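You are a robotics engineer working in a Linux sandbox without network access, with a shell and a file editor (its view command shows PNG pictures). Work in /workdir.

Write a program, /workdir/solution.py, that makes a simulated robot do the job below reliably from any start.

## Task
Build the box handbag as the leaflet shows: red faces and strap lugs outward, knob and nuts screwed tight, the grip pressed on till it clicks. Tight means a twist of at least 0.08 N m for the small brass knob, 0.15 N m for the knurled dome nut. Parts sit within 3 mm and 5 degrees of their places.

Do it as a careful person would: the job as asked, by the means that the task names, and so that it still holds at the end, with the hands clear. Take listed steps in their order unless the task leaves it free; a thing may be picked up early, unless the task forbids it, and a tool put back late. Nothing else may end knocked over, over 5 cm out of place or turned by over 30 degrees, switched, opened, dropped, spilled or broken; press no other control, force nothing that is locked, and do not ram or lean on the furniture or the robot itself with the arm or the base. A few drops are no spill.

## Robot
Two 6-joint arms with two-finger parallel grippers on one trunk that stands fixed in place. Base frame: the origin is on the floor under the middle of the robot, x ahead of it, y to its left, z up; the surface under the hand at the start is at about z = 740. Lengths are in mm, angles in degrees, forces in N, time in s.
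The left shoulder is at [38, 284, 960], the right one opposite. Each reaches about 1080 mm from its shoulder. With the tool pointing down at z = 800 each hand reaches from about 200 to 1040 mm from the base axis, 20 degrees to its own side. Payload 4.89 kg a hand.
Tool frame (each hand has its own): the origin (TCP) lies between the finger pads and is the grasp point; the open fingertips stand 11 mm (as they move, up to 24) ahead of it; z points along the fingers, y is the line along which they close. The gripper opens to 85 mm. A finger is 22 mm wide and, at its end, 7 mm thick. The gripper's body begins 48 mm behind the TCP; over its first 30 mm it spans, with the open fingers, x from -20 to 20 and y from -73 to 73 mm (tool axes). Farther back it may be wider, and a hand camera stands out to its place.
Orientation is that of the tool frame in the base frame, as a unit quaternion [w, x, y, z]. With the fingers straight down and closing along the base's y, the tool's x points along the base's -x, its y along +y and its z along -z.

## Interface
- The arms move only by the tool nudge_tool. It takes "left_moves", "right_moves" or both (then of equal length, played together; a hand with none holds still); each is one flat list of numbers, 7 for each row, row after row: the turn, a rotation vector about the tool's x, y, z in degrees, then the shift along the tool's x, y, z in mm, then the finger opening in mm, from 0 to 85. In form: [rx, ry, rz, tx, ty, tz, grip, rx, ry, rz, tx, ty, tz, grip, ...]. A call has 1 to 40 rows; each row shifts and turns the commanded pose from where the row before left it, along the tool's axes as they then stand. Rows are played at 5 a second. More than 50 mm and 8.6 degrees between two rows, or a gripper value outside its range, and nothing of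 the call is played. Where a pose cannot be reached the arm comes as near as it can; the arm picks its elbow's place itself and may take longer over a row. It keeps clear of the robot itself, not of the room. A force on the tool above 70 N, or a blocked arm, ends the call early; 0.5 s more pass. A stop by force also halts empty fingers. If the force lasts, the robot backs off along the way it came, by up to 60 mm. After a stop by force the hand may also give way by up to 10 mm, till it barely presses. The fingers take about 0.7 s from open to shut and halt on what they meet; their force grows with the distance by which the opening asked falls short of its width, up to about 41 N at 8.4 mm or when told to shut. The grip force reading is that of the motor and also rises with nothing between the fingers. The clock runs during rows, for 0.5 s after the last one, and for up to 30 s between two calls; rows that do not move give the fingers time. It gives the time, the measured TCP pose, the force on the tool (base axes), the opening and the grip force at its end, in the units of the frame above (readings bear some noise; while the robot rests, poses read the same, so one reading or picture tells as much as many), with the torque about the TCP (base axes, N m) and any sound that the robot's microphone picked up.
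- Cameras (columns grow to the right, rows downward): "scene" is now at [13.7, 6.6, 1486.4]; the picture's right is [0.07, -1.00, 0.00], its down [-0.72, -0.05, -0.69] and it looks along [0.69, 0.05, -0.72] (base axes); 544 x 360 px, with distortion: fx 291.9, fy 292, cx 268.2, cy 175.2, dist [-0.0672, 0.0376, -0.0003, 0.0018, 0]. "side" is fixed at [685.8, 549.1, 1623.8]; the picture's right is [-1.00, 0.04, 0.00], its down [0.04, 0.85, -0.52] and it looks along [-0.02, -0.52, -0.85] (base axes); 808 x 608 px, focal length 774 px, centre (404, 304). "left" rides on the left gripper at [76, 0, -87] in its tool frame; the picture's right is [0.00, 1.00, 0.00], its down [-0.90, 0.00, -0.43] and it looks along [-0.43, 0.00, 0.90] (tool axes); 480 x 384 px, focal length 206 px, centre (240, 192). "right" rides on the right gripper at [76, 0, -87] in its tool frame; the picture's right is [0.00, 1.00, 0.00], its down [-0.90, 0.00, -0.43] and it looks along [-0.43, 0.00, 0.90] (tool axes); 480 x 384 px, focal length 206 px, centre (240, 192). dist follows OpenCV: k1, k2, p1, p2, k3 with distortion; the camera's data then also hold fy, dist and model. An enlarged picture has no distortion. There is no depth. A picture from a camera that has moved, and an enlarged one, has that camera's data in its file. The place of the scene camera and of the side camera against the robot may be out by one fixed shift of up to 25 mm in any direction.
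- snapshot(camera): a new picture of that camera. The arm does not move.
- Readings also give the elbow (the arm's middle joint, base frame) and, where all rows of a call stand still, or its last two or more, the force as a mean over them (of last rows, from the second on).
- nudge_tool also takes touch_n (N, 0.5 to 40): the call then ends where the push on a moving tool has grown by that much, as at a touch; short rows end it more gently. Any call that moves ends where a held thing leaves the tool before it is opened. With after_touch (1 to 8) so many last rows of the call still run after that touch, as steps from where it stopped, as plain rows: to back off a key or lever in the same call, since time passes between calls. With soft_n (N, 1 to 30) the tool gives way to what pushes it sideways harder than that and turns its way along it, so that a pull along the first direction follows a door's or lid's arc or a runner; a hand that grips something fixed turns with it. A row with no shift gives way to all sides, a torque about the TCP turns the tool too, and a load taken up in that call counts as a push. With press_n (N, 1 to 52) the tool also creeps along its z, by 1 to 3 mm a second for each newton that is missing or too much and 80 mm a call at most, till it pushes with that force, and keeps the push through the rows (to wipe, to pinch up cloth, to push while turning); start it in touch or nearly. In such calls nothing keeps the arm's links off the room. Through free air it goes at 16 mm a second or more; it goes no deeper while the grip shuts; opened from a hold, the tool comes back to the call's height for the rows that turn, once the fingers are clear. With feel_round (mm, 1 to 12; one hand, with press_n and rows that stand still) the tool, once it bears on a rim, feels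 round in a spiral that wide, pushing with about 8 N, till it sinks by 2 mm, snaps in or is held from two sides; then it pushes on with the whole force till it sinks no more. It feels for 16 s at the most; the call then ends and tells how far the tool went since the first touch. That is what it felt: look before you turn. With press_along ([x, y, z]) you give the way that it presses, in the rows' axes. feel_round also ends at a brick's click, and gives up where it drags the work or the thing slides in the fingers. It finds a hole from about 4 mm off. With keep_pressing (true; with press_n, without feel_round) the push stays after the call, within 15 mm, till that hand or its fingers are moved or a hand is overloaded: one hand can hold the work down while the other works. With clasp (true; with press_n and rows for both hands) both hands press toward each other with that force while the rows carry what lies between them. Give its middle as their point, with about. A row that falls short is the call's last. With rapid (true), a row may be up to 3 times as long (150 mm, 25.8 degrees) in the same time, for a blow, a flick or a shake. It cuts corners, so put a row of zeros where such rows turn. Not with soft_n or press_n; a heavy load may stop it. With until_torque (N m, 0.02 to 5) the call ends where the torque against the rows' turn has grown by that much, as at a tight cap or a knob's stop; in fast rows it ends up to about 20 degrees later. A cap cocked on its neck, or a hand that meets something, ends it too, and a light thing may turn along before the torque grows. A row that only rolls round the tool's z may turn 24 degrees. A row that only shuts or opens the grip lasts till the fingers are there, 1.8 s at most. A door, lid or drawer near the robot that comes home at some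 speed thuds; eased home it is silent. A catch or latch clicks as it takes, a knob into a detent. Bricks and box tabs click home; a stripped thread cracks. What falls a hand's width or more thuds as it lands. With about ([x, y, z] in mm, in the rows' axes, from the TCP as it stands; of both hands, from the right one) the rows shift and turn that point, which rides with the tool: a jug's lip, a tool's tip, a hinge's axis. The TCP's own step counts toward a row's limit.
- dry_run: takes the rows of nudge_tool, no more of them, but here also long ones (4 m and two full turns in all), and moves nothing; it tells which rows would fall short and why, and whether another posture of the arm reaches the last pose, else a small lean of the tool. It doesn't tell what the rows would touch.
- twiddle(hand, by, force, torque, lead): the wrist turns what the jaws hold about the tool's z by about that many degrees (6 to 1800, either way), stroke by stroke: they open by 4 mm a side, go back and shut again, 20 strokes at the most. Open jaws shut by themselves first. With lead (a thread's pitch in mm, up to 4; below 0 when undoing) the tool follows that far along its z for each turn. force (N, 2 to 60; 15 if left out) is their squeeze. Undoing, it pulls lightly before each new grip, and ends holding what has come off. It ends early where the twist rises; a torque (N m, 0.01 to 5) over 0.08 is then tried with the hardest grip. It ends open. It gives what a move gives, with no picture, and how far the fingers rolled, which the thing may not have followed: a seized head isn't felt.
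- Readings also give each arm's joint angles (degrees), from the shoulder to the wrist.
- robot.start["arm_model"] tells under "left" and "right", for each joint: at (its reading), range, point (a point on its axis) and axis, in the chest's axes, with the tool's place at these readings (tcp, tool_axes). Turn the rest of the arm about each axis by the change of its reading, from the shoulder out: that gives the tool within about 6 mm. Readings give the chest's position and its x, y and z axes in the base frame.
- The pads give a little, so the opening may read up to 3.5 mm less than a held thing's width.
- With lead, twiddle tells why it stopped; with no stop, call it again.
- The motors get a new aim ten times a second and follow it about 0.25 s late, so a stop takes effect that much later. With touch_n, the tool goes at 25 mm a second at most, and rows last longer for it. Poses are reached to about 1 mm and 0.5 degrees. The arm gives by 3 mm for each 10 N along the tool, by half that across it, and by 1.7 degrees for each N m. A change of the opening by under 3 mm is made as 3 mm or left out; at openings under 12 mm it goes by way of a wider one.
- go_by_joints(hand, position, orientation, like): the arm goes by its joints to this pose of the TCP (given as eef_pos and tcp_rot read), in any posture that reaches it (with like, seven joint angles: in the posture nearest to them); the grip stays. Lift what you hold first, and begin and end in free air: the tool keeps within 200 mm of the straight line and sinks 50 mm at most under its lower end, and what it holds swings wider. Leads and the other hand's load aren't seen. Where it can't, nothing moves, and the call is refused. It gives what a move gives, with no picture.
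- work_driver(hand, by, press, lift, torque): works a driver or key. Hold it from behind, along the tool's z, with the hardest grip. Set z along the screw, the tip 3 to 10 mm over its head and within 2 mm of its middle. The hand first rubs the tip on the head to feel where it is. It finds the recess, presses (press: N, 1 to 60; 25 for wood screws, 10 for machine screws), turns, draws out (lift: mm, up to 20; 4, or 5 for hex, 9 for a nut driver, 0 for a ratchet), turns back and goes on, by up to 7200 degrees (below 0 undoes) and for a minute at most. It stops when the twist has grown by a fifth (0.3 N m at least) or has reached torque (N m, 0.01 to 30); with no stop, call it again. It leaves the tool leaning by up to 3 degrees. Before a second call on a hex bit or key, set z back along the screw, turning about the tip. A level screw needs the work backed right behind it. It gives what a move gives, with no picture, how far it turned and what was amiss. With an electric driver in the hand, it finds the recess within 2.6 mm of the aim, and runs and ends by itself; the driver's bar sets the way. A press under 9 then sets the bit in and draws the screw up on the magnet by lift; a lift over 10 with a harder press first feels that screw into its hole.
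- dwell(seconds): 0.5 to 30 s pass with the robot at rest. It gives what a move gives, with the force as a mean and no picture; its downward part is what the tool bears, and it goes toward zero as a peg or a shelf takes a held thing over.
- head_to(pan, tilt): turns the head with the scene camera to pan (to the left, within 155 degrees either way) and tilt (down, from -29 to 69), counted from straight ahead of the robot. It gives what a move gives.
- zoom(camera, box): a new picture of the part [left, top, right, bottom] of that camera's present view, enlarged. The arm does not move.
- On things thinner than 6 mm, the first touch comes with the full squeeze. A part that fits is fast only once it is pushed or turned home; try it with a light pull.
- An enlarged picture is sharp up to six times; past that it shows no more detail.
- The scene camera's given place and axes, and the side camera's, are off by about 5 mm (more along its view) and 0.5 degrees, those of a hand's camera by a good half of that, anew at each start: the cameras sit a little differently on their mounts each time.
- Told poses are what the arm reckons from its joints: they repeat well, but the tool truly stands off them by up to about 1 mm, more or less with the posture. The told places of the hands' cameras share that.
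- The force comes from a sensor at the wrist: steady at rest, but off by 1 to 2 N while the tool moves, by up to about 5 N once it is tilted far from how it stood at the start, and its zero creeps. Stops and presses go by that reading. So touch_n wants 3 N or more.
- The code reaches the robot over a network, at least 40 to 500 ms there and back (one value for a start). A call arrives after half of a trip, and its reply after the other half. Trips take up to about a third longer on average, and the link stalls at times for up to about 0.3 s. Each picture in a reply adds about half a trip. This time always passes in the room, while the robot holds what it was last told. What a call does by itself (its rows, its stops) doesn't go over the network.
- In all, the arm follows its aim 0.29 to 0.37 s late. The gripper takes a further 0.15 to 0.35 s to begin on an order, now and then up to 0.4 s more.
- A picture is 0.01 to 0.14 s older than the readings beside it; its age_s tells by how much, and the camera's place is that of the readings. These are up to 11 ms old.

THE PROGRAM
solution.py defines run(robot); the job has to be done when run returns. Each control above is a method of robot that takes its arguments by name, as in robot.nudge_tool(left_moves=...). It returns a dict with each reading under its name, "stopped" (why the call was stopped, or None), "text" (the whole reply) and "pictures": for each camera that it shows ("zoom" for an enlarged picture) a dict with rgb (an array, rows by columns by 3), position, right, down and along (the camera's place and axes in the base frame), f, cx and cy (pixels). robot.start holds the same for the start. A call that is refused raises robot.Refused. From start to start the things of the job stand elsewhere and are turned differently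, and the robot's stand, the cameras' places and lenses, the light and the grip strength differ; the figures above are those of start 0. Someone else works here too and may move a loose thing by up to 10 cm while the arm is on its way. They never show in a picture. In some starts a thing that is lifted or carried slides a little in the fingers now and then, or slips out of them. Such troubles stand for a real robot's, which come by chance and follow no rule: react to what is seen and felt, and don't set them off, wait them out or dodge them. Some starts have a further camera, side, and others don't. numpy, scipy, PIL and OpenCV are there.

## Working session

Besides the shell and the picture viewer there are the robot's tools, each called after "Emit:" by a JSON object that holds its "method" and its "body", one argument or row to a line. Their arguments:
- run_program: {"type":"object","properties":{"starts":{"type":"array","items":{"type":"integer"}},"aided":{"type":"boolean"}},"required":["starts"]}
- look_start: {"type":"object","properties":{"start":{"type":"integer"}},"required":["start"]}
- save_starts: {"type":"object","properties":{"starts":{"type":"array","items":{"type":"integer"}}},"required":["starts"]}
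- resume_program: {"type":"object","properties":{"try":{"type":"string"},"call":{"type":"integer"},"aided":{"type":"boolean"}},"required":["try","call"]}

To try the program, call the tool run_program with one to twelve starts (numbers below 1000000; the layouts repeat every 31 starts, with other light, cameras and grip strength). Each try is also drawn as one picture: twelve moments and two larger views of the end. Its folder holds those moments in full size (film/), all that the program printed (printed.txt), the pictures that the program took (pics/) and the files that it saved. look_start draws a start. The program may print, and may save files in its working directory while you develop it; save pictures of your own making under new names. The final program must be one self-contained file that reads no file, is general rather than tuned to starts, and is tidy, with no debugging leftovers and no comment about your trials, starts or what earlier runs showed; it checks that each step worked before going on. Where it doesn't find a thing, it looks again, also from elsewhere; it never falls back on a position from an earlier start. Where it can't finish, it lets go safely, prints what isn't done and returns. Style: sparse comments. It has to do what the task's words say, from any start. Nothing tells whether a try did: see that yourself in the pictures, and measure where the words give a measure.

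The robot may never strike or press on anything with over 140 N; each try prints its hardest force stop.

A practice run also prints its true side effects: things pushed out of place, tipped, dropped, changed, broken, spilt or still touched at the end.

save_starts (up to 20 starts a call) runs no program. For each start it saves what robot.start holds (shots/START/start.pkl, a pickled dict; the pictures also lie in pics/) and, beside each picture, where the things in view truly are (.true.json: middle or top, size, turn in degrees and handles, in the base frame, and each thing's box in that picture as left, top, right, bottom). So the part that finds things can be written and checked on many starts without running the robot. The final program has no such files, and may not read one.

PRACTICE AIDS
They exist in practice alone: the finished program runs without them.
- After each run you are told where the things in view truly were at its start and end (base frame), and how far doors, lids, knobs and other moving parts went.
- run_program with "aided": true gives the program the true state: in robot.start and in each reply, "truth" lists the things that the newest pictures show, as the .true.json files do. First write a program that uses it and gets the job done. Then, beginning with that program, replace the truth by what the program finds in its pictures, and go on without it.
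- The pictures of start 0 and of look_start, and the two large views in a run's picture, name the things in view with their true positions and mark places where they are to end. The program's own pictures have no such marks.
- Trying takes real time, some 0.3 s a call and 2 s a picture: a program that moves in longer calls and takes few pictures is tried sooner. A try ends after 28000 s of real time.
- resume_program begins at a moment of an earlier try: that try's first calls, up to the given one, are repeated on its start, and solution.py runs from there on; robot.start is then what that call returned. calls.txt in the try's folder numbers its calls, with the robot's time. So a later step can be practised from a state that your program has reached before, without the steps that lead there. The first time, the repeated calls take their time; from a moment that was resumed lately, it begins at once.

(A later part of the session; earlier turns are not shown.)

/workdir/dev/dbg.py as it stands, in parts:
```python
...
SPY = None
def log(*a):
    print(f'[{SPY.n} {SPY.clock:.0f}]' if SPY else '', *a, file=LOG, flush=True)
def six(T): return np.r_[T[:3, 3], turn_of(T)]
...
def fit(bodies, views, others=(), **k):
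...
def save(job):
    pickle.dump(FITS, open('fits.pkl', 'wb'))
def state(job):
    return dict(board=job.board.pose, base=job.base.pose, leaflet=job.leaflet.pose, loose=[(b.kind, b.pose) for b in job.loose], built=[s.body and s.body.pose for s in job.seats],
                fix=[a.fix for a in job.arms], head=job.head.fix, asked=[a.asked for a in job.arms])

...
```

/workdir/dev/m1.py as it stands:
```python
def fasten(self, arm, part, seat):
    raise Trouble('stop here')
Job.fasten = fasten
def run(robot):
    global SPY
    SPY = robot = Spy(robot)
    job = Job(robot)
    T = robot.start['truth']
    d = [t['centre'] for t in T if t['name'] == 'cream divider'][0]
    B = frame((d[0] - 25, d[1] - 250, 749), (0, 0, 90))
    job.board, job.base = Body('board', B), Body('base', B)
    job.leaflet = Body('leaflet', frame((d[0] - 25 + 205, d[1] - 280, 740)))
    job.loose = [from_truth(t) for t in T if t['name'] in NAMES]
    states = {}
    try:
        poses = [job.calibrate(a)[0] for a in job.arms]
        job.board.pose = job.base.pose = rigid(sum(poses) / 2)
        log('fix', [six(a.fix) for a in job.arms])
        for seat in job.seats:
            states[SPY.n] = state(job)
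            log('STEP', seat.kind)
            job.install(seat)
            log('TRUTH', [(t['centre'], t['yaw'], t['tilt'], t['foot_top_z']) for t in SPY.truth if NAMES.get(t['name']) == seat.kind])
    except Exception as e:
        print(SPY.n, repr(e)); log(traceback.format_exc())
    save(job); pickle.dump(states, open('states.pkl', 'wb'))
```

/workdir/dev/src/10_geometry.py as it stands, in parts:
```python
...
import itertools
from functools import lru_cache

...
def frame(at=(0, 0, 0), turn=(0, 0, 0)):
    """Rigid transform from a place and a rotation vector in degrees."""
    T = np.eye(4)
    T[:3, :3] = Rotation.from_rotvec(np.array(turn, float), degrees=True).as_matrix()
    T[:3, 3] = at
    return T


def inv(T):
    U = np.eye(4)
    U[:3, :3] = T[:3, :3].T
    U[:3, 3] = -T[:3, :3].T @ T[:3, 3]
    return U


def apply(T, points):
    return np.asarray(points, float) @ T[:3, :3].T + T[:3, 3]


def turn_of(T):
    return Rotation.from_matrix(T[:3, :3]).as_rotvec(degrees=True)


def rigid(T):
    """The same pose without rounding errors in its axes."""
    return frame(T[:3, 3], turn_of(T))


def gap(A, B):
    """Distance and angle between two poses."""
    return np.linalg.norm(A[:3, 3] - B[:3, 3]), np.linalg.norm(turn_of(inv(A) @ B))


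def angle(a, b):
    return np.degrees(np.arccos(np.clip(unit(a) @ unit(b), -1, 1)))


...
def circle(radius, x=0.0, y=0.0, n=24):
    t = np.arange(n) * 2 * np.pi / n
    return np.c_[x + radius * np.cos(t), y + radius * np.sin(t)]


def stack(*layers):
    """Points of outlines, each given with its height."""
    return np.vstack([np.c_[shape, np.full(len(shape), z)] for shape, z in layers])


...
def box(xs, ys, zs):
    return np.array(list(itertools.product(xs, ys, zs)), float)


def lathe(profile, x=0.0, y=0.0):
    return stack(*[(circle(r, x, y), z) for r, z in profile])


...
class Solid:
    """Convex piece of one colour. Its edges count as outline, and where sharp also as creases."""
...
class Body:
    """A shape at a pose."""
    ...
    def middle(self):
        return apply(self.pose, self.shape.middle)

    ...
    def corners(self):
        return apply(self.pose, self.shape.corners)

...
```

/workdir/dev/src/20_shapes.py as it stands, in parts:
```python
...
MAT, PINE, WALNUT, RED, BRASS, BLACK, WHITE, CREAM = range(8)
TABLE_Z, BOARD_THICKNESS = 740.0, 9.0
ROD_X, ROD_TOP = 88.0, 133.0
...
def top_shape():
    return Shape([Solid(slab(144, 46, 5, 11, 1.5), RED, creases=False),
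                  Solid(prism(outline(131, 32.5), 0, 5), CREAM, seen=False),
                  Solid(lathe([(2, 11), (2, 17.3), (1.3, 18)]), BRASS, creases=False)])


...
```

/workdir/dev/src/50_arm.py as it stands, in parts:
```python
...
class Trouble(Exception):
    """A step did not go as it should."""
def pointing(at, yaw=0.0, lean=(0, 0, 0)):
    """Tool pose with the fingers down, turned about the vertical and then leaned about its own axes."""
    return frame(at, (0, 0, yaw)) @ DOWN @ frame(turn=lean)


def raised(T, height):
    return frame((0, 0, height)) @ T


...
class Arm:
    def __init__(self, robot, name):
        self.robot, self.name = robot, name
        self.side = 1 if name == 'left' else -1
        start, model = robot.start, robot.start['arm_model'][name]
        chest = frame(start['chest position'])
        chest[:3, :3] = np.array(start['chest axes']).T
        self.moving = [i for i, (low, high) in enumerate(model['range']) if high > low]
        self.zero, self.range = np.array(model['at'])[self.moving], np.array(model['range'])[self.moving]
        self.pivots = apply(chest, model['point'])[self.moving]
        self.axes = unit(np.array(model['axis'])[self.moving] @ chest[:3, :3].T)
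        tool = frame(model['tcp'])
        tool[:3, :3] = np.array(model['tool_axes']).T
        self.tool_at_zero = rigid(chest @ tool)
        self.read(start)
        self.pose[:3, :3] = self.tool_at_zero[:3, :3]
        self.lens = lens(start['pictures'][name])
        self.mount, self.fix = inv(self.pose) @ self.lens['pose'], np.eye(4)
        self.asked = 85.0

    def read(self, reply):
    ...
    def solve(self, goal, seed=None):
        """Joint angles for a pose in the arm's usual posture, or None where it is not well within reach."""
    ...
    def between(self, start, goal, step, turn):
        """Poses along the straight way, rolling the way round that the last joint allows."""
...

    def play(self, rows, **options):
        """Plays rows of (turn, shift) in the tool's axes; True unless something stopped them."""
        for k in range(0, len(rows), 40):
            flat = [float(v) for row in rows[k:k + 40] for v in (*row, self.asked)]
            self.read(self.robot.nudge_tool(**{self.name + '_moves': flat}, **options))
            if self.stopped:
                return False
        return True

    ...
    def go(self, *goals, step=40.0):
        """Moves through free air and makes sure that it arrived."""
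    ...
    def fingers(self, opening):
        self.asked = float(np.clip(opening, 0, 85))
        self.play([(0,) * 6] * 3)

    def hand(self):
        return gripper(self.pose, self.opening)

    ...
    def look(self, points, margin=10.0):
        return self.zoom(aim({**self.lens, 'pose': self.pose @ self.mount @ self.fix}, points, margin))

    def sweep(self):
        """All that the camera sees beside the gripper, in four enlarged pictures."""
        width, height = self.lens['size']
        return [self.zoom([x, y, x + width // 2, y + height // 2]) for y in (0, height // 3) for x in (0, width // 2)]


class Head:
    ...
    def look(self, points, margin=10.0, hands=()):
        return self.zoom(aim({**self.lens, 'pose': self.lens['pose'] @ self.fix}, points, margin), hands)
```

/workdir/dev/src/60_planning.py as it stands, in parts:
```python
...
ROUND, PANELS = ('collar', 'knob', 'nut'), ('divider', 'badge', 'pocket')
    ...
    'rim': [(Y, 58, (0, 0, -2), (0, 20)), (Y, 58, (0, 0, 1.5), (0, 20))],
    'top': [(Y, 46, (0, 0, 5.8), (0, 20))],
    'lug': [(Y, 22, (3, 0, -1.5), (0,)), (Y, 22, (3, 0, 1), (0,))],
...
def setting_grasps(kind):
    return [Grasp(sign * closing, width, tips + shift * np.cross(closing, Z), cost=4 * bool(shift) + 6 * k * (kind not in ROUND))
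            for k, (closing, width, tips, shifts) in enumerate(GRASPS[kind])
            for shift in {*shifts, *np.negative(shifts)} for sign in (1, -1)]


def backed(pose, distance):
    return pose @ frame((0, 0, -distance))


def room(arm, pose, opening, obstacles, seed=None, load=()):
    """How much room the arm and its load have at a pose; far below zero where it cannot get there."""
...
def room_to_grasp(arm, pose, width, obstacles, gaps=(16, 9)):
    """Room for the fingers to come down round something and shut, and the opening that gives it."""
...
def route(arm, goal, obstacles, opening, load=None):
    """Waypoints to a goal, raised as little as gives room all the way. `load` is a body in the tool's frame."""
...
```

View /workdir/pics/m.png

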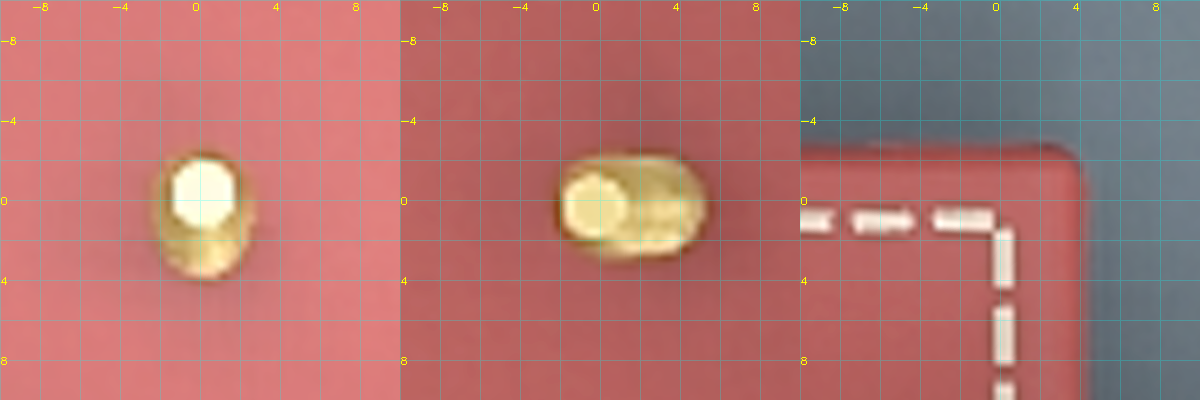

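```bash
cd /workdir && python3 - <<'E'
p='dev/src/20_shapes.py';s=open(p).read()
s=s.replace("Solid(lathe([(2, 11), (2, 17.3), (1.3, 18)]), BRASS, creases=False)])","Solid(lathe([(2.5, 11), (2.5, 16.6), (1.65, 18)]), BRASS, creases=False)], [(stack((circle(1.65), 18)), Z)], step=1)")
open(p,'w').write(s)
p='dev/src/60_planning.py';s=open(p).read()
s=s.replace("(0, 0, 5.8), (0, 20))]","(0, 0, 3), (0, 20))]")
open(p,'w').write(s)
p='dev/src/50_arm.py';s=open(p).read()
s=s.replace("        self.asked = 85.0\n","        self.asked, self.aim = 85.0, self.pose\n")
a=s.index("    def play");b=s.index("    def go(")
s=s[:a]+'''    def play(self, steps, **options):
        """Plays steps given in the tool's frame; True unless something stopped them.

        `aim` follows the commanded pose, which the arm meets only to some tenths of a millimetre."""
        for k in range(0, len(steps), 40):
            rows = [float(v) for step in steps[k:k + 40] for v in (*turn_of(step), *step[:3, 3], self.asked)]
            self.read(self.robot.nudge_tool(**{self.name + '_moves': rows}, **options))
            self.aim = reduce(np.matmul, steps[k:k + 40], self.aim)
            distance, turn = gap(self.aim, self.pose)
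            self.aim = self.pose if self.stopped or distance > 1.5 or turn > 0.6 else rigid(0.6 * self.aim + 0.4 * self.pose)
            if self.stopped:
                return False
        return True

    def move(self, *goals, step=40.0, turn=7.5, rest=2, **options):
        poses = [self.aim]
        for goal in goals:
            poses += self.between(poses[-1], goal, step, turn)
        return self.play([inv(a) @ b for a, b in zip(poses, poses[1:])] + [np.eye(4)] * rest, **options)

'''+s[b:]
s=s.replace("self.play([(0,) * 6] * 3)","self.play([np.eye(4)] * 3)")
open(p,'w').write(s)
p='dev/src/10_geometry.py';s=open(p).read()
s=s.replace("from functools import lru_cache","from functools import lru_cache, reduce")
s=s.replace('''def angle(a, b):''','''def tipped(T, start, end, about):
    """Pose T turned about a point so that the direction `start` comes to lie along `end`."""
    axis = np.cross(start, end)
    return frame(about, axis / (np.linalg.norm(axis) + 1e-12) * angle(start, end)) @ frame(-np.asarray(about)) @ T


def angle(a, b):''')
open(p,'w').write(s)
E
cat > dev/src/70_job.py <<'E'
# ---------------------------------------------------------------- the job

class Seat:
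    """A part's place in the bag's frame.

    `entry` is the height over it at which the part may first touch; `guide` is the kind of part that it fits to."""

    def __init__(self, kind, at, yaw, entry, guide='tips'):
        self.kind, self.entry, self.guide = kind, entry, guide
        turns = range(0, 360, 15) if kind in ROUND else (0, 180) if kind in ('divider', 'rim', 'top', 'handle', 'grip') else (0,)
        self.poses = [frame(at, (0, 0, yaw + turn)) for turn in turns]
        self.pose, self.body = self.poses[0], None


def leaflet_steps():
    def pair(kind, z):
        return [Seat(kind, (ROD_X, 0, z), 0, ROD_TOP - z), Seat(kind, (-ROD_X, 0, z), 180, ROD_TOP - z)]

    return [*pair('end', 16), Seat('divider', (0, 0, 21), 0, 77, 'end'),
            Seat('badge', (0, 21, 21), 0, 77, 'end'), Seat('pocket', (0, -21, 21), 180, 77, 'end'),
            Seat('rim', (0, 0, 98), 0, ROD_TOP - 98), Seat('top', (0, 0, 101), 0, 5, 'rim'),
            Seat('knob', (0, 0, 112), 0, 7, 'top'), *pair('lug', 106), *pair('collar', 110),
            Seat('handle', (0, 0, 120), 0, ROD_TOP - 120), *pair('nut', 124), Seat('grip', (0, 0, 169), 0, 11, 'handle')]


def refit(trial, view, axes):
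    return fit([trial], [view], reaches=(2.5, 1.5, 1, 0.6, 0.4, 0.3), spread=(3, 1, 3, 0.5, 5, 1), axes=axes)


def next_offset(misses):
    """The likeliest sideways offset of an opening, given the offsets at which it was missed and by how much at least."""
    grid = np.array(list(itertools.product(np.arange(-3, 3.1, 0.15), repeat=2)))
    chance = 1 / (1 + (grid ** 2).sum(axis=1) / 0.9 ** 2) ** 2
    for offset, window in misses:
        chance *= 1 - 0.93 * np.exp(-(np.linalg.norm(grid - offset, axis=1) / (1.15 * window)) ** 4)
    return grid[chance.argmax()]


class Job:
    def __init__(self, robot):
        self.robot = robot
        self.arms = [Arm(robot, 'left'), Arm(robot, 'right')]
        self.head = Head(robot)
        self.table = Body('table', frame((0, 0, TABLE_Z)))
        self.board = self.base = self.leaflet = None
        self.seats, self.loose = leaflet_steps(), []

    @property
    def bag(self):
        return [self.base] + [seat.body for seat in self.seats if seat.body]

    def things(self, *but):
        return [b for b in [self.table, self.board, self.leaflet, *self.bag, *self.loose] if b and b not in but]

    def travel(self, arm, goal, held=None):
        for other in self.arms:
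            if other is not arm:
                self.park(other)
        self.carry(arm, goal, held)

    def carry(self, arm, goal, held=None):
        hands = [other.hand() for other in self.arms if other is not arm]
        load = held and held.at(arm.hold)
        arm.go(*route(arm, goal, self.things(held) + hands, max(arm.opening, arm.asked), load))
        if held:
            held.pose = arm.pose @ arm.hold

    def park(self, arm):
        goal = pointing((380, arm.side * 470, 1100))
        if gap(arm.pose, goal)[0] > 20:
            self.carry(arm, goal)

    def calibrate(self, arm):
        """Looks at a rod from many sides, to learn how the hand's camera sits on its mount and where the bag stands."""
        views, rod = [], apply(self.base.pose, (arm.side * ROD_X, 0, 0))
        for yaw, lean in ((-90, (0, 0, 0)), (0, (0, -25, 0)), (0, (0, 12, 0)), (60, (25 * arm.side, 0, 0)),
                          (90, (0, 0, 0)), (150, (0, 0, 0))):
            pose = pointing(rod + 60 * Z, arm.side * yaw, lean) @ frame((-35, 0, -135))
            if room(arm, pose, 85, self.things()) > 12:
                self.travel(arm, pose)
                views += [arm.look(rod + box((-40, 40), (-40, 40), (0, ROD_TOP)), 5),
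                          arm.look(apply(self.base.pose, box((-130, 130), (-60, 60), (0,))), 5)]
        views += self.overview(arm)
        marks = [Body(kind, self.base.pose) for kind in ('board', 'base', 'tips')]
        options = dict(spread=(20, 20, 0, 0, 0, 3), cameras={arm.name: (4, 4, 4, 0.4, 0.4, 0.4)})
        fit(marks[:2], views, self.loose, search=12, reaches=(2.5, 1.5, 1), **options)
        marks[2].pose = marks[0].pose
        fit(marks, views, self.loose, search=3, reaches=(1, 0.6, 0.4, 0.3), **options)
        arm.fix = views[0].fix
        return marks[0].pose, views

    def overview(self, arm):
        """Pictures of the arm's side of the table."""
        views = []
        for x, y, yaw in ((-130, 190, 0), (-10, 280, -75), (-100, 330, 60)):
            pose = pointing(self.base.pose[:3, 3] + (x, arm.side * y, 300), arm.side * yaw)
            if room(arm, pose, 85, self.things()) > 12:
                self.travel(arm, pose)
                views += arm.sweep()
        return views

    def options(self, part, seat):
        """The best way to take a part and set it in: (arm, grasp, opening, seat pose)."""
        things, ways = self.things(part), []
        for arm, grasp in itertools.product(self.arms, setting_grasps(part.kind)):
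            joints = arm.solve(part.pose @ grasp.pose)
            if joints is not None:
                ways.append((grasp.cost - arm.side * part.middle[1] / 50 + abs(joints[5]) / 100, arm, grasp))
        best, least = None, np.inf
        for cost, arm, grasp in sorted(ways, key=lambda way: way[0]):
            if cost >= least:
                break
            space, opening = room_to_grasp(arm, part.pose @ grasp.pose, grasp.width, things)
            cost += 2 * max(0, 6 - space)
            if space > 1 and cost < least and (pose := self.seat_for(arm, grasp, seat, things)) is not None:
                best, least = (arm, grasp, opening, pose), cost
        return best

    def seat_for(self, arm, grasp, seat, things):
        """The way round in which the arm can best bring a part to its seat with this grasp."""
        best, bag = (np.inf, None), self.bag
        for pose in seat.poses:
            tool = self.base.pose @ pose @ grasp.pose
            if seat.kind == 'nut' and abs(tool[:3, 1] @ self.base.pose[:3, 0]) > 0.14:
                continue
            joints = [arm.solve(T) for T in (tool, raised(tool, seat.entry + 25))]
            if any(j is None for j in joints):
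                continue
            if min(room(arm, raised(tool, h), grasp.width + 8, [b for b in things if b not in bag]) for h in (0, 40)) > 5:
                best = min(best, (abs(joints[0][5]), pose), key=lambda option: option[0])
        return best[1]

    def resting(self, part):
        """The part laid flat on what bears it, if it nearly lies so."""
        axes = np.vstack([part.pose[:3, :3].T, -part.pose[:3, :3].T])
        up = axes[axes[:, 2].argmax()]
        flat = part.at(tipped(part.pose, up, Z, part.middle))
        heights = TABLE_Z + np.array([0, BOARD_THICKNESS, BOARD_THICKNESS + 8]) - flat.corners[:, 2].min()
        height = heights[np.abs(heights).argmin()]
        return flat.at(raised(flat.pose, height)) if angle(up, Z) < 6 and abs(height) < 3.5 else None

    def measure(self, part, views):
        """Fits a part to close pictures; one that lies flat is held to that."""
        things = self.things(part)
        agree = fit([part], views, things, search=8)
        if flat := self.resting(part):
            roll = 3 * (part.kind in PANELS)
            axes = frame(flat.middle * (1, 1, 0) + (0, 0, flat.corners[:, 2].min()), turn_of(flat.pose) * bool(roll))
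            score = fit([flat], views, things, reaches=(2, 1.2, 0.7, 0.4), spread=(3, 3, 0, roll, 0, 3), axes=axes)
            if score > agree - 0.1:
                agree, part.pose = score, flat.pose
        return agree

    def inspect(self, arm, part, grasp, opening):
        """Measures a part from two places, the last of them right over the grasp."""
        views, arm.asked = [], float(opening)
        tool = part.pose @ grasp.pose
        aside = [tool @ frame((x, y, -110)) for x, y in ((-80, 50), (-80, -50), (0, 80), (0, -80), (-80, 0))]
        aside = [T for T in aside if room(arm, T, opening, self.things()) > 12][:1]
        for pose in aside + [backed(tool, 65)]:
            self.travel(arm, pose)
            views.append(arm.look(part.corners, 12))
        return self.measure(part, views)

    def pick(self, arm, part, grasp, opening):
        tool = part.pose @ grasp.pose
        arm.go(backed(tool, 30))
        if not arm.move(tool, step=5, touch_n=5) and gap(arm.pose, tool)[0] > 2:
            raise Trouble(f'the fingers met something at the {part.kind}')
        arm.fingers(grasp.width - 10)
        if abs(arm.opening - grasp.width + 1) > 3:
            raise Trouble(f'the fingers missed the {part.kind}')
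        arm.hold = inv(arm.pose) @ part.pose
        arm.hold[1, 3] = inv(grasp.pose)[1, 3]
        arm.hold = tipped(arm.hold, arm.hold[:3, :3] @ grasp.pose[:3, 1], Y, (0, 0, 10))
        self.measure_hold(arm, part, fresh=True)
        arm.go(raised(arm.pose, 30), step=12)
        part.pose = arm.pose @ arm.hold

    def measure_hold(self, arm, part, fresh=False):
        """Measures how the part sits in the fingers; it may have slid since it was taken."""
        expected = arm.pose @ arm.hold
        view = arm.look(np.vstack([apply(T, part.shape.corners) for T in (expected, raised(expected, -8))]), 5)
        part.pose = arm.pose @ arm.hold
        spread = (2, 1, 0, 0.5 * (part.kind in ('end', 'rim')), 0, 1 * (part.kind not in ROUND))
        agree = fit([part], [view], reaches=(1.5, 1, 0.6, 0.4, 0.3), spread=spread, axes=arm.pose)
        if fresh:
            arm.agree = agree
        elif agree < arm.agree - 0.08 or gap(part.pose, arm.pose @ arm.hold)[0] > 0.7:
            for slide, pitch in itertools.product((0, 3, 6, 9, 13), (0, -5, 5)):
                trial = part.at(raised(arm.pose @ frame(turn=(0, pitch, 0)) @ arm.hold, -slide))
                score = refit(trial, view, arm.pose)
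                if score > agree + 0.03:
                    agree, part.pose = score, trial.pose
        arm.hold = inv(arm.pose) @ part.pose
        return agree

    def place_of(self, seat):
        """Where a part has to go, as the parts that guide it now stand."""
        guides = [s for s in self.seats if s.kind == seat.guide]
        places = [s.body.pose @ inv(s.pose) @ seat.pose for s in guides] or [self.base.pose @ seat.pose]
        if len(places) == 1:
            return places[0]
        ends = [apply(s.body.pose @ inv(s.pose), (s.pose[0, 3] * 80 / ROD_X, *seat.pose[1:3, 3])) for s in guides]
        along = ends[0] - ends[1]
        return frame(np.mean(ends, axis=0), (0, 0, np.degrees(np.arctan2(along[1], along[0])))) @ frame(turn=turn_of(seat.pose))

    def sight(self, arm, part, seat):
        """Where the seat appears to this arm, in its present posture."""
        pose, eye = self.place_of(seat), (arm.pose @ arm.mount)[:3, 3]
        reach = 0 if part.shape.size[0] < 60 else ROD_X if seat.guide == 'tips' else part.shape.size[0] / 2
        spot = min(apply(pose, [(x, 0, seat.entry) for x in (-reach, reach)]), key=lambda p: np.linalg.norm(p - eye))
        view = arm.look(spot + box((-15, 15), (-15, 15), (-25, 0)), 12)
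        view.hands.append(part)
        guides = [b for b in self.bag if b.kind == seat.guide] or [Body('tips', self.base.pose), self.base]
        seen = [b.at(b.pose) for b in guides]
        fit(seen, [view], [b for b in self.bag if b not in guides], search=3, reaches=(1.2, 0.7, 0.4, 0.3), spread=(2, 2, 0, 0, 0, 0))
        return seen[0].pose @ inv(guides[0].pose) @ pose

    def aim_at(self, arm, part, seat):
        """Brings the part beside its seat and looks at both; returns where the seat appears to this arm."""
        aside = (-45, 0, 0) if part.shape.size[0] < 60 and seat.kind != 'grip' else (0, 45, 0)
        over = raised(self.place_of(seat), seat.entry + 22) @ inv(arm.hold)
        peek = next((T for T in (over @ frame(aside), over @ frame((0, -45, 0)))
                     if room(arm, T, arm.opening, self.things(part), load=[part.at(T @ arm.hold)]) > 11), over)
        self.carry(arm, peek, part)
        self.measure_hold(arm, part)
        return self.sight(arm, part, seat)

    def lower(self, arm, tool, seat):
        """Lowers the tool till something bears its load; returns how high it then stands over its goal."""
        for floor, step, force in ((seat.entry + 3, 5, 6), (seat.entry - 15, 2, 7), (8, 5, 15), (-3, 2, 8)):
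            goal = raised(tool, max(floor, -3))
            if goal[2, 3] < arm.pose[2, 3] - 1 and not arm.move(goal, step=step, rest=0, touch_n=force):
                break
        return arm.pose[2, 3] - tool[2, 3]

    def set_in(self, arm, part, seat):
        """Lowers the part into its seat, lifting it and trying a little aside where it catches."""
        pose = self.aim_at(arm, part, seat)
        arm.go(raised(pose, seat.entry + 16) @ inv(arm.hold), step=15)
        self.measure_hold(arm, part)
        tool, misses, offset = pose @ inv(arm.hold), [], np.zeros(2)
        home = {'top': 3.4, 'lug': 3.4, 'knob': 99, 'nut': 99, 'grip': 99}.get(seat.kind, 1.7)
        for _ in range(12):
            left = self.lower(arm, frame((*offset, 0)) @ tool, seat)
            if left < home:
                break
            at_tip = seat.guide == 'tips' and left > seat.entry - 4
            misses.append(((arm.pose @ inv(tool))[:2, :3] @ tool[:3, 3] + (arm.pose @ inv(tool))[:2, 3] - tool[:2, 3], 1.3 if at_tip else 0.5))
            offset = next_offset(misses)
            arm.move(raised(arm.pose, 2), frame((*offset, left + 4)) @ tool, step=3)
        part.pose = arm.pose @ arm.hold
        return left < home

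    def install(self, seat):
        parts = [p for p in self.loose if p.kind == seat.kind]
        part = min(parts, key=lambda p: np.linalg.norm(p.middle - self.place_of(seat)[:3, 3]))
        arm, grasp, opening, seat.pose = self.options(part, seat)
        self.inspect(arm, part, grasp, opening)
        self.pick(arm, part, grasp, opening)
        if not self.set_in(arm, part, seat):
            raise Trouble(f'the {seat.kind} did not go in')
        if seat.kind in ('knob', 'nut', 'grip'):
            self.fasten(arm, part, seat)
        arm.fingers(grasp.width + 8)
        self.loose.remove(part)
        seat.body = part.at(self.place_of(seat))
        arm.go(raised(arm.pose, 60), step=15)
        self.verify(arm, seat)

    def verify(self, arm, seat):
        """Looks at the bag from above: the base has play in its jig, and each part on its rods."""
        top = max(body.corners[:, 2].max() for body in self.bag)
        centre = self.base.pose[:3, 3] * (1, 1, 0) + (0, 0, top + 60)
        poses = [pointing(centre, yaw) @ frame((x, 0, 0)) for x in (-40, 0, 30) for yaw in (0, 180)]
        self.travel(arm, next(T for T in poses if room(arm, T, arm.opening, self.things()) > 12))
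        views = [arm.look(apply(self.base.pose, box((x - 30, x + 30), (-30, 30), (80, ROD_TOP))), 5) for x in (-ROD_X, ROD_X)]
        marks = [Body(kind, self.base.pose) for kind in ('tips', 'base')]
        if fit(marks, views, self.bag[1:], search=3, reaches=(1.2, 0.7, 0.4, 0.3), spread=(2, 2, 0, 0, 0, 1)) > 0.6:
            motion = marks[0].pose @ inv(self.base.pose)
            for body in self.bag:
                body.pose = rigid(motion @ body.pose)
        views.append(arm.look(seat.body.corners, 8))
        for body in [s.body for s in self.seats if s is seat or s.body and s.kind == 'end' and not self.seats[5].body]:
            fit([body], views, self.things(), reaches=(1.2, 0.7, 0.4, 0.3), spread=(1, 1, 0, 0, 0, 2))
E
python3 - <<'E'
p='/workdir/dev/m1.py';s=open(p).read()
s=s.replace("    save(job);","    pickle.dump(robot.start, open('start.pkl', 'wb'))\n    save(job);")
s=s.replace("states[SPY.n] = state(job)","states[SPY.n] = state(job); log('STATE')")
s=s.replace("    raise Trouble('stop here')","    log('hold', six(arm.hold)); raise Trouble('stop here')")
open(p,'w').write(s)
p='/workdir/dev/dbg.py';s=open(p).read()
s=s.replace("built=[s.body and s.body.pose for s in job.seats]","built=[(s.pose, s.body and s.body.pose) for s in job.seats]")
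s+='''
def restore(robot, run, call):
    S = pickle.load(open(f'/workdir/runs/{run}/states.pkl', 'rb'))[call]
    robot.start = pickle.load(open(f'/workdir/runs/{run}/start.pkl', 'rb'))
    robot.n = call
    job = Job(robot)
    job.board, job.base, job.leaflet = [Body(k, S[k]) for k in ('board', 'base', 'leaflet')]
    job.loose = [Body(*b) for b in S['loose']]
    for s, (pose, at) in zip(job.seats, S['built']):
        s.pose, s.body = pose, None if at is None else Body(s.kind, at)
    job.head.fix = S['head']
    r = robot.dwell(seconds=0.5)
    for a, fix, asked in zip(job.arms, S['fix'], S['asked']):
        a.fix, a.asked = fix, asked
        a.read(r); a.aim = a.pose
    return job
'''
open(p,'w').write(s)
E
python3 dev/build.py dbg.py m1.py
```

```text
(no output)
```

Emit:
{"method": "run_program", "body": {
  "starts": [10,13],
  "aided": true
}}

```text
start 10: the program ran to its end; ended at 227 s after 164 calls; force stops 0; side effects: none; picture: runs/015_start10/film.png
truly, at the start (base frame, mm): walnut bag end middle [601.0, 133.0, 790.0], turned 94.0 degrees; walnut bag end middle [458.0, 203.0, 790.0], turned -90.0 degrees; badge leather panel middle [595.0, 250.0, 787.0], turned -90.0 degrees; cream divider middle [645.0, 250.0, 783.0], turned -90.0 degrees; pocket leather panel middle [697.0, 250.0, 787.0], turned 90.0 degrees; walnut bag rim middle [682.0, -329.0, 761.0], turned 79.0 degrees; leather bag top middle [600.0, -250.0, 758.0], turned -90.0 degrees; strap lug middle [500.0, 81.0, 759.0], turned 90.0 degrees; black collar middle [426.0, -94.0, 754.0], turned 168.0 degrees; strap lug middle [500.0, -81.0, 759.0], turned -90.0 degrees; black collar middle [686.0, 89.0, 754.0], turned 92.0 degrees; brass bag handle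 middle [474.0, -269.0, 779.0], turned -36.0 degrees; small brass knob middle [547.0, 68.0, 757.0], turned 152.0 degrees; black leather grip middle [491.0, -3.0, 757.0], turned 120.0 degrees; knurled dome nut middle [545.0, 274.0, 758.0], turned -8.0 degrees; knurled dome nut middle [397.0, 19.0, 749.0], turned 96.0 degrees
truly, at the end (base frame, mm): walnut bag end middle [621.0, 89.0, 806.0], turned 91.0 degrees; walnut bag end middle [621.0, -87.0, 806.0], turned -90.0 degrees; badge leather panel middle [560.0, 249.0, 769.0], turned -91.0 degrees; cream divider middle [621.0, 1.0, 804.0], turned -90.0 degrees; pocket leather panel middle [697.0, 250.0, 787.0], turned 90.0 degrees; walnut bag rim middle [682.0, -329.0, 761.0], turned 79.0 degrees; leather bag top middle [600.0, -250.0, 758.0], turned -90.0 degrees; strap lug middle [500.0, 81.0, 759.0], turned 90.0 degrees; black collar middle [426.0, -94.0, 754.0], turned 168.0 degrees; strap lug middle [500.0, -81.0, 759.0], turned -90.0 degrees; black collar middle [686.0, 89.0, 754.0], turned 92.0 degrees; brass bag handle middle [474.0, -269.0, 779.0], turned -36.0 degrees; small brass knob middle [547.0, 68.0, 757.0], turned 152.0 degrees; black leather grip middle [491.0, -3.0, 757.0], turned 120.0 degrees; knurled dome nut middle [545.0, 274.0, 758.0], turned -8.0 degrees; knurled dome nut middle [397.0, 19.0, 749.0], turned 96.0 degrees
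164 Trouble('the left hand was stopped on its way')

start 13: the program ran to its end; ended at 418 s after 253 calls; force stops 0; side effects: none; picture: runs/015_start13/film.png
truly, at the start (base frame, mm): walnut bag end middle [683.0, 287.0, 790.0], turned -92.0 degrees; walnut bag end middle [887.0, 73.0, 790.0], turned -110.0 degrees; badge leather panel middle [745.0, 300.0, 787.0], turned -90.0 degrees; cream divider middle [795.0, 300.0, 783.0], turned -90.0 degrees; pocket leather panel middle [847.0, 300.0, 787.0], turned 90.0 degrees; walnut bag rim middle [840.0, -200.0, 761.0], turned -90.0 degrees; leather bag top middle [750.0, -200.0, 758.0], turned -90.0 degrees; strap lug middle [650.0, 131.0, 759.0], turned 90.0 degrees; black collar middle [642.0, -113.0, 754.0], turned -45.0 degrees; strap lug middle [650.0, -31.0, 759.0], turned -90.0 degrees; black collar middle [554.0, 176.0, 750.0], turned 102.0 degrees; brass bag handle middle [628.0, -249.0, 779.0], turned 103.0 degrees; small brass knob middle [703.0, -37.0, 757.0], turned -154.0 degrees; black leather grip middle [602.0, 120.0, 757.0], turned -67.0 degrees; knurled dome nut middle [920.0, 203.0, 750.0], turned -89.0 degrees; knurled dome nut middle [582.0, -59.0, 758.0], turned -7.0 degrees
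truly, at the end (base frame, mm): walnut bag end middle [770.0, -40.0, 806.0], turned -90.0 degrees; walnut bag end middle [770.0, 137.0, 806.0], turned 90.0 degrees; badge leather panel middle [748.0, 49.0, 808.0], turned -90.0 degrees; cream divider middle [770.0, 48.0, 804.0], turned 90.0 degrees; pocket leather panel middle [791.0, 49.0, 808.0], turned 90.0 degrees; walnut bag rim middle [770.0, 49.0, 851.0], turned -90.0 degrees; leather bag top middle [769.0, 49.0, 858.0], turned -90.0 degrees; strap lug middle [650.0, 131.0, 759.0], turned 90.0 degrees; black collar middle [642.0, -113.0, 754.0], turned -45.0 degrees; strap lug middle [650.0, -31.0, 759.0], turned -90.0 degrees; black collar middle [554.0, 176.0, 749.0], turned 102.0 degrees; brass bag handle middle [628.0, -249.0, 779.0], turned 103.0 degrees; small brass knob middle [703.0, -37.0, 757.0], turned -154.0 degrees; black leather grip middle [602.0, 120.0, 757.0], turned -67.0 degrees; knurled dome nut middle [920.0, 203.0, 750.0], turned -89.0 degrees; knurled dome nut middle [582.0, -59.0, 758.0], turned -7.0 degrees
253 TypeError('cannot unpack non-iterable NoneType object')
```

```bash
cd /workdir && cat > dev/brief.sh <<'E'
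#!/bin/bash
# brief.sh RUN : short log
sed -n '/STEP/,$p' /workdir/runs/$1*/log.txt | grep -E "${2:-FIT|STEP|lower|TRUTH|measure|Trouble|Error}" | grep -v "FIT.*measure_hold" | cut -c1-${3:-130}
E
chmod +x dev/brief.sh; for r in $(ls runs | tail -2); do echo $r; dev/brief.sh $r "STEP|lower|FIT.* (measure|sight|verify) |Error|Trouble"; done
```

```text
015_start10
[68 77] STEP end
[73 92] FIT4 measure end 0.91 moved [ 0.71 -0.7   0.09  0.09 -0.15 -0.34] mid [601.71 132.3  790.09] 0.2s
[73 92] FIT5 measure end 0.9 moved [-0.03 -0.06  0.    0.   -0.   -0.04] mid [601.68 132.23 790.  ] 0.1s
[81 102] FIT10 sight tips 0.74 moved [ 0.36 -0.63 -0.    0.   -0.   -0.  ] mid [620.7  -1.  880.5] 0.0s
[85 107] lower 116.29928299979508
[88 113] lower 104.59928299979515
[91 117] lower 103.8992829997951
[94 121] lower 103.3992829997951
[98 130] lower -3.300717000204827
[103 137] FIT13 verify tips 0.78 moved [0.36 0.35 0.   0.   0.   0.01] mid [620.7   -0.02 880.5 ] 0.2s
[104 137] FIT14 verify end 0.82 moved [ 0.3   0.38  0.   -0.   -0.    0.04] mid [621.    88.46 806.  ] 0.1s
[104 137] STEP end
[108 142] FIT15 measure end 0.85 moved [ 0.95 -1.11 -0.23  0.12 -0.05  0.28] mid [458.95 201.89 789.77] 0.3s
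[108 142] FIT16 measure end 0.84 moved [-0.05 -0.06 -0.    0.   -0.   -0.02] mid [458.9  201.83 790.  ] 0.1s
[116 154] FIT21 sight tips 0.85 moved [-0.16 -0.11  0.   -0.   -0.   -0.  ] mid [620.54  -0.13 880.5 ] 0.1s
[122 166] lower 0.09964883395673496
[128 174] FIT24 verify tips 0.82 moved [-0.07 -0.04  0.    0.    0.   -0.03] mid [620.63  -0.06 880.5 ] 0.1s
[129 174] FIT25 verify end 0.82 moved [-0.1  -0.11  0.   -0.   -0.    0.11] mid [620.87  88.31 806.  ] 0.1s
[129 174] FIT26 verify end 0.83 moved [-0.08 -0.67  0.    0.   -0.    0.3 ] mid [620.51 -88.84 806.  ] 0.1s
[129 174] STEP divider
[133 180] FIT27 measure divider 0.95 moved [ 0.83 -0.76  1.28 -0.19  0.05 -0.06] mid [645.83 249.24 784.28] 0.2s
[133 180] FIT28 measure divider 0.91 moved [ 0.28 -0.25 -0.   -0.09  0.   -0.04] mid [645.63 248.96 783.  ] 0.1s
[141 192] FIT33 sight end 0.72 moved [-0.4 -0.2  0.  -0.  -0.   0. ] mid [620.47  88.11 806.  ] 0.1s
[147 203] lower -0.0012979379647504174
[153 212] FIT36 verify tips 0.76 moved [-0.03 -0.16  0.    0.    0.    0.04] mid [620.6   -0.22 880.5 ] 0.1s
[154 212] FIT37 verify end 0.78 moved [ 0.64  0.43  0.   -0.   -0.    0.39] mid [621.42  88.58 806.  ] 0.1s
[154 212] FIT38 verify end 0.79 moved [ 0.87  0.22  0.    0.   -0.   -0.53] mid [621.41 -88.78 806.  ] 0.1s
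[154 212] FIT39 verify divider 0.93 moved [ 1.27  0.06  0.   -0.    0.    0.1 ] mid [621.92  -0.36 804.  ] 0.0s
[154 212] STEP badge
[158 218] FIT40 measure badge 0.85 moved [ 2.32  1.31  2.86 -0.21  1.69 -0.06] mid [597.32 251.31 789.86] 0.2s
[158 218] FIT41 measure badge 0.78 moved [-0.91  1.62  0.    1.7  -0.    0.  ] mid [596.82 250.4  786.99] 0.1s
    raise Trouble(f'the {self.name} hand was stopped on its way')
<run_path>.Trouble: the left hand was stopped on its way
015_start13
[65 86] STEP end
[68 101] FIT4 measure end 0.86 moved [-0.92 -0.72  1.15  0.37 -0.08 -0.26] mid [886.08  72.28 791.15] 0.1s
[68 101] FIT5 measure end 0.82 moved [ 0.42 -0.34  0.    0.    0.   -0.18] mid [886.5   71.94 790.  ] 0.0s
[76 116] FIT10 sight tips 0.63 moved [ 0.03 -0.14  0.    0.   -0.   -0.  ] mid [769.74  49.33 880.5 ] 0.0s
[81 124] lower 104.60558305348434
[84 129] lower 105.50558305348432
[87 133] lower 105.4055830534844
[89 137] lower 105.4055830534844
[91 140] lower 105.20558305348436
[95 150] lower -0.09441694651559374
[101 163] FIT13 verify tips 0.75 moved [-0.41 -1.25  0.    0.    0.    0.13] mid [769.3   48.23 880.5 ] 0.2s
[102 163] FIT14 verify end 0.82 moved [ 0.29  0.56  0.   -0.    0.   -0.33] mid [769.41 136.89 806.  ] 0.1s
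[102 163] STEP end
[106 170] FIT15 measure end 0.88 moved [-0.45 -1.    1.12  0.11 -0.    0.36] mid [682.55 286.   791.12] 0.3s
[106 170] FIT16 measure end 0.81 moved [ 0.14 -0.2   0.    0.    0.   -0.05] mid [682.69 285.8  790.  ] 0.1s
[114 182] FIT21 sight tips 0.86 moved [ 0.35  0.5   0.   -0.   -0.    0.  ] mid [769.64  48.72 880.5 ] 0.1s
[120 197] lower -0.09536029969444826
[126 205] FIT24 verify tips 0.67 moved [ 0.44 -0.33  0.    0.    0.   -0.11] mid [769.74  47.9  880.5 ] 0.1s
[127 205] FIT25 verify end 0.83 moved [ 0.09 -0.06  0.   -0.   -0.   -0.01] mid [770.11 136.5  806.  ] 0.1s
[127 205] FIT26 verify end 0.84 moved [ 0.33 -0.1   0.    0.   -0.    0.3 ] mid [770.08 -40.31 806.  ] 0.1s
[127 205] STEP divider
[131 212] FIT27 measure divider 0.92 moved [-0.45 -0.83  2.22  0.07 -0.39 -0.04] mid [794.55 299.17 785.22] 0.2s
[131 212] FIT28 measure divider 0.87 moved [-0.61  0.3  -0.    0.17 -0.   -0.02] mid [794.75 299.78 783.  ] 0.1s
[139 228] FIT33 sight end 0.78 moved [-0.64 -0.01  0.    0.   -0.    0.  ] mid [769.47 136.48 806.  ] 0.1s
[143 234] lower 75.69845249014031
[147 243] lower 0.09845249014028923
[153 253] FIT36 verify tips 0.72 moved [ 0.04  0.1   0.    0.    0.   -0.02] mid [769.77  48.   880.5 ] 0.1s
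[154 253] FIT37 verify end 0.84 moved [-0.7  -0.19  0.   -0.   -0.   -0.04] mid [769.47 136.41 806.  ] 0.1s
[154 253] FIT38 verify end 0.85 moved [-0.17 -0.84  0.    0.   -0.   -0.31] mid [769.92 -41.05 806.  ] 0.1s
[154 253] FIT39 verify divider 0.9 moved [-0.53 -0.59  0.    0.   -0.   -0.04] mid [769.56  47.61 804.  ] 0.0s
[154 253] STEP badge
[158 260] FIT40 measure badge 0.87 moved [ 2.05  0.51 -0.38  0.98  0.21  0.16] mid [747.05 300.51 786.62] 0.1s
[158 260] FIT41 measure badge 0.87 moved [ 0.03  0.36 -0.    0.33 -0.   -0.18] mid [746.91 300.54 787.  ] 0.0s
[166 272] FIT46 sight end 0.79 moved [-0.03  0.28  0.    0.   -0.    0.  ] mid [769.44 136.69 806.  ] 0.1s
[172 284] lower -0.19518616272557665
[178 294] FIT49 verify tips 0.66 moved [-0.31 -0.27 -0.   -0.   -0.    0.12] mid [769.47  47.73 880.5 ] 0.1s
[179 294] FIT50 verify end 0.78 moved [ 0.48  0.42 -0.    0.   -0.    0.37] mid [769.46 136.56 806.  ] 0.2s
[179 294] FIT51 verify end 0.77 moved [ 0.04  0.16 -0.    0.   -0.   -0.26] mid [769.84 -41.16 806.  ] 0.2s
[179 294] FIT52 verify badge 0.66 moved [ 0.55  0.69 -0.   -0.   -0.   -0.07] mid [748.94  48.13 808.  ] 0.1s
[179 294] STEP pocket
[183 302] FIT53 measure pocket 0.9 moved [-1.19 -1.47 -0.55 -0.27  1.91 -0.  ] mid [845.81 298.53 786.45] 0.1s
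[183 302] FIT54 measure pocket 0.91 moved [ 0.27 -1.35  0.01 -1.9  -0.    0.07] mid [845.73 298.26 786.99] 0.0s
[191 314] FIT59 sight end 0.78 moved [-0.27  0.41 -0.    0.    0.    0.  ] mid [769.18 136.97 806.  ] 0.0s
[197 326] lower 0.06590398617493065
[203 335] FIT62 verify tips 0.68 moved [ 0.09  0.44  0.    0.    0.   -0.11] mid [769.56  48.17 880.5 ] 0.1s
[204 335] FIT63 verify end 0.72 moved [-0.31 -0.4  -0.    0.   -0.    0.1 ] mid [769.41 136.6  806.  ] 0.1s
[204 335] FIT64 verify end 0.76 moved [-0.41 -0.17 -0.   -0.   -0.    0.31] mid [769.35 -40.89 806.  ] 0.1s
[204 335] FIT65 verify pocket 0.85 moved [-0.43  0.17  0.    0.    0.   -0.05] mid [790.3   48.26 808.  ] 0.1s
[204 335] STEP rim
[209 347] FIT66 measure rim 0.87 moved [-0.1  -0.44  0.75 -0.04 -0.64 -0.05] mid [ 839.9  -200.44  761.75] 0.2s
[209 347] FIT67 measure rim 0.84 moved [ 0.09  0.12  0.    0.   -0.   -0.02] mid [ 839.99 -200.31  761.  ] 0.1s
[217 360] FIT72 sight tips 0.89 moved [ 0.58  0.35  0.   -0.    0.    0.  ] mid [770.14  48.52 880.5 ] 0.1s
[223 372] lower 0.3979849650737606
[229 381] FIT75 verify tips 0.74 moved [ 0.47  0.71  0.    0.    0.   -0.  ] mid [770.02  48.88 880.5 ] 0.2s
[230 381] FIT76 verify rim 0.88 moved [-0.23 -0.21  0.    0.   -0.   -0.05] mid [769.79  48.67 851.  ] 0.1s
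[230 381] STEP top
[234 388] FIT77 measure top 0.88 moved [-0.07 -0.33  1.53 -0.21  1.72 -0.03] mid [ 749.93 -200.33  759.53] 0.2s
[234 388] FIT78 measure top 0.78 moved [ 0.09  0.18  0.    0.   -0.   -0.04] mid [ 750.02 -200.16  758.  ] 0.1s
[243 402] FIT83 sight rim 0.86 moved [ 0.12  0.19  0.   -0.    0.   -0.  ] mid [769.91  48.85 851.  ] 0.0s
[247 409] lower 1.2918002367769077
[252 416] FIT86 verify tips 0.74 moved [-0.1  -0.22  0.   -0.    0.   -0.  ] mid [769.93  48.66 880.5 ] 0.1s
[253 416] FIT87 verify top 0.92 moved [-0.9   0.08 -0.    0.    0.   -0.06] mid [768.8   48.53 859.  ] 0.1s
[253 416] STEP knob
TypeError: cannot unpack non-iterable NoneType object
```

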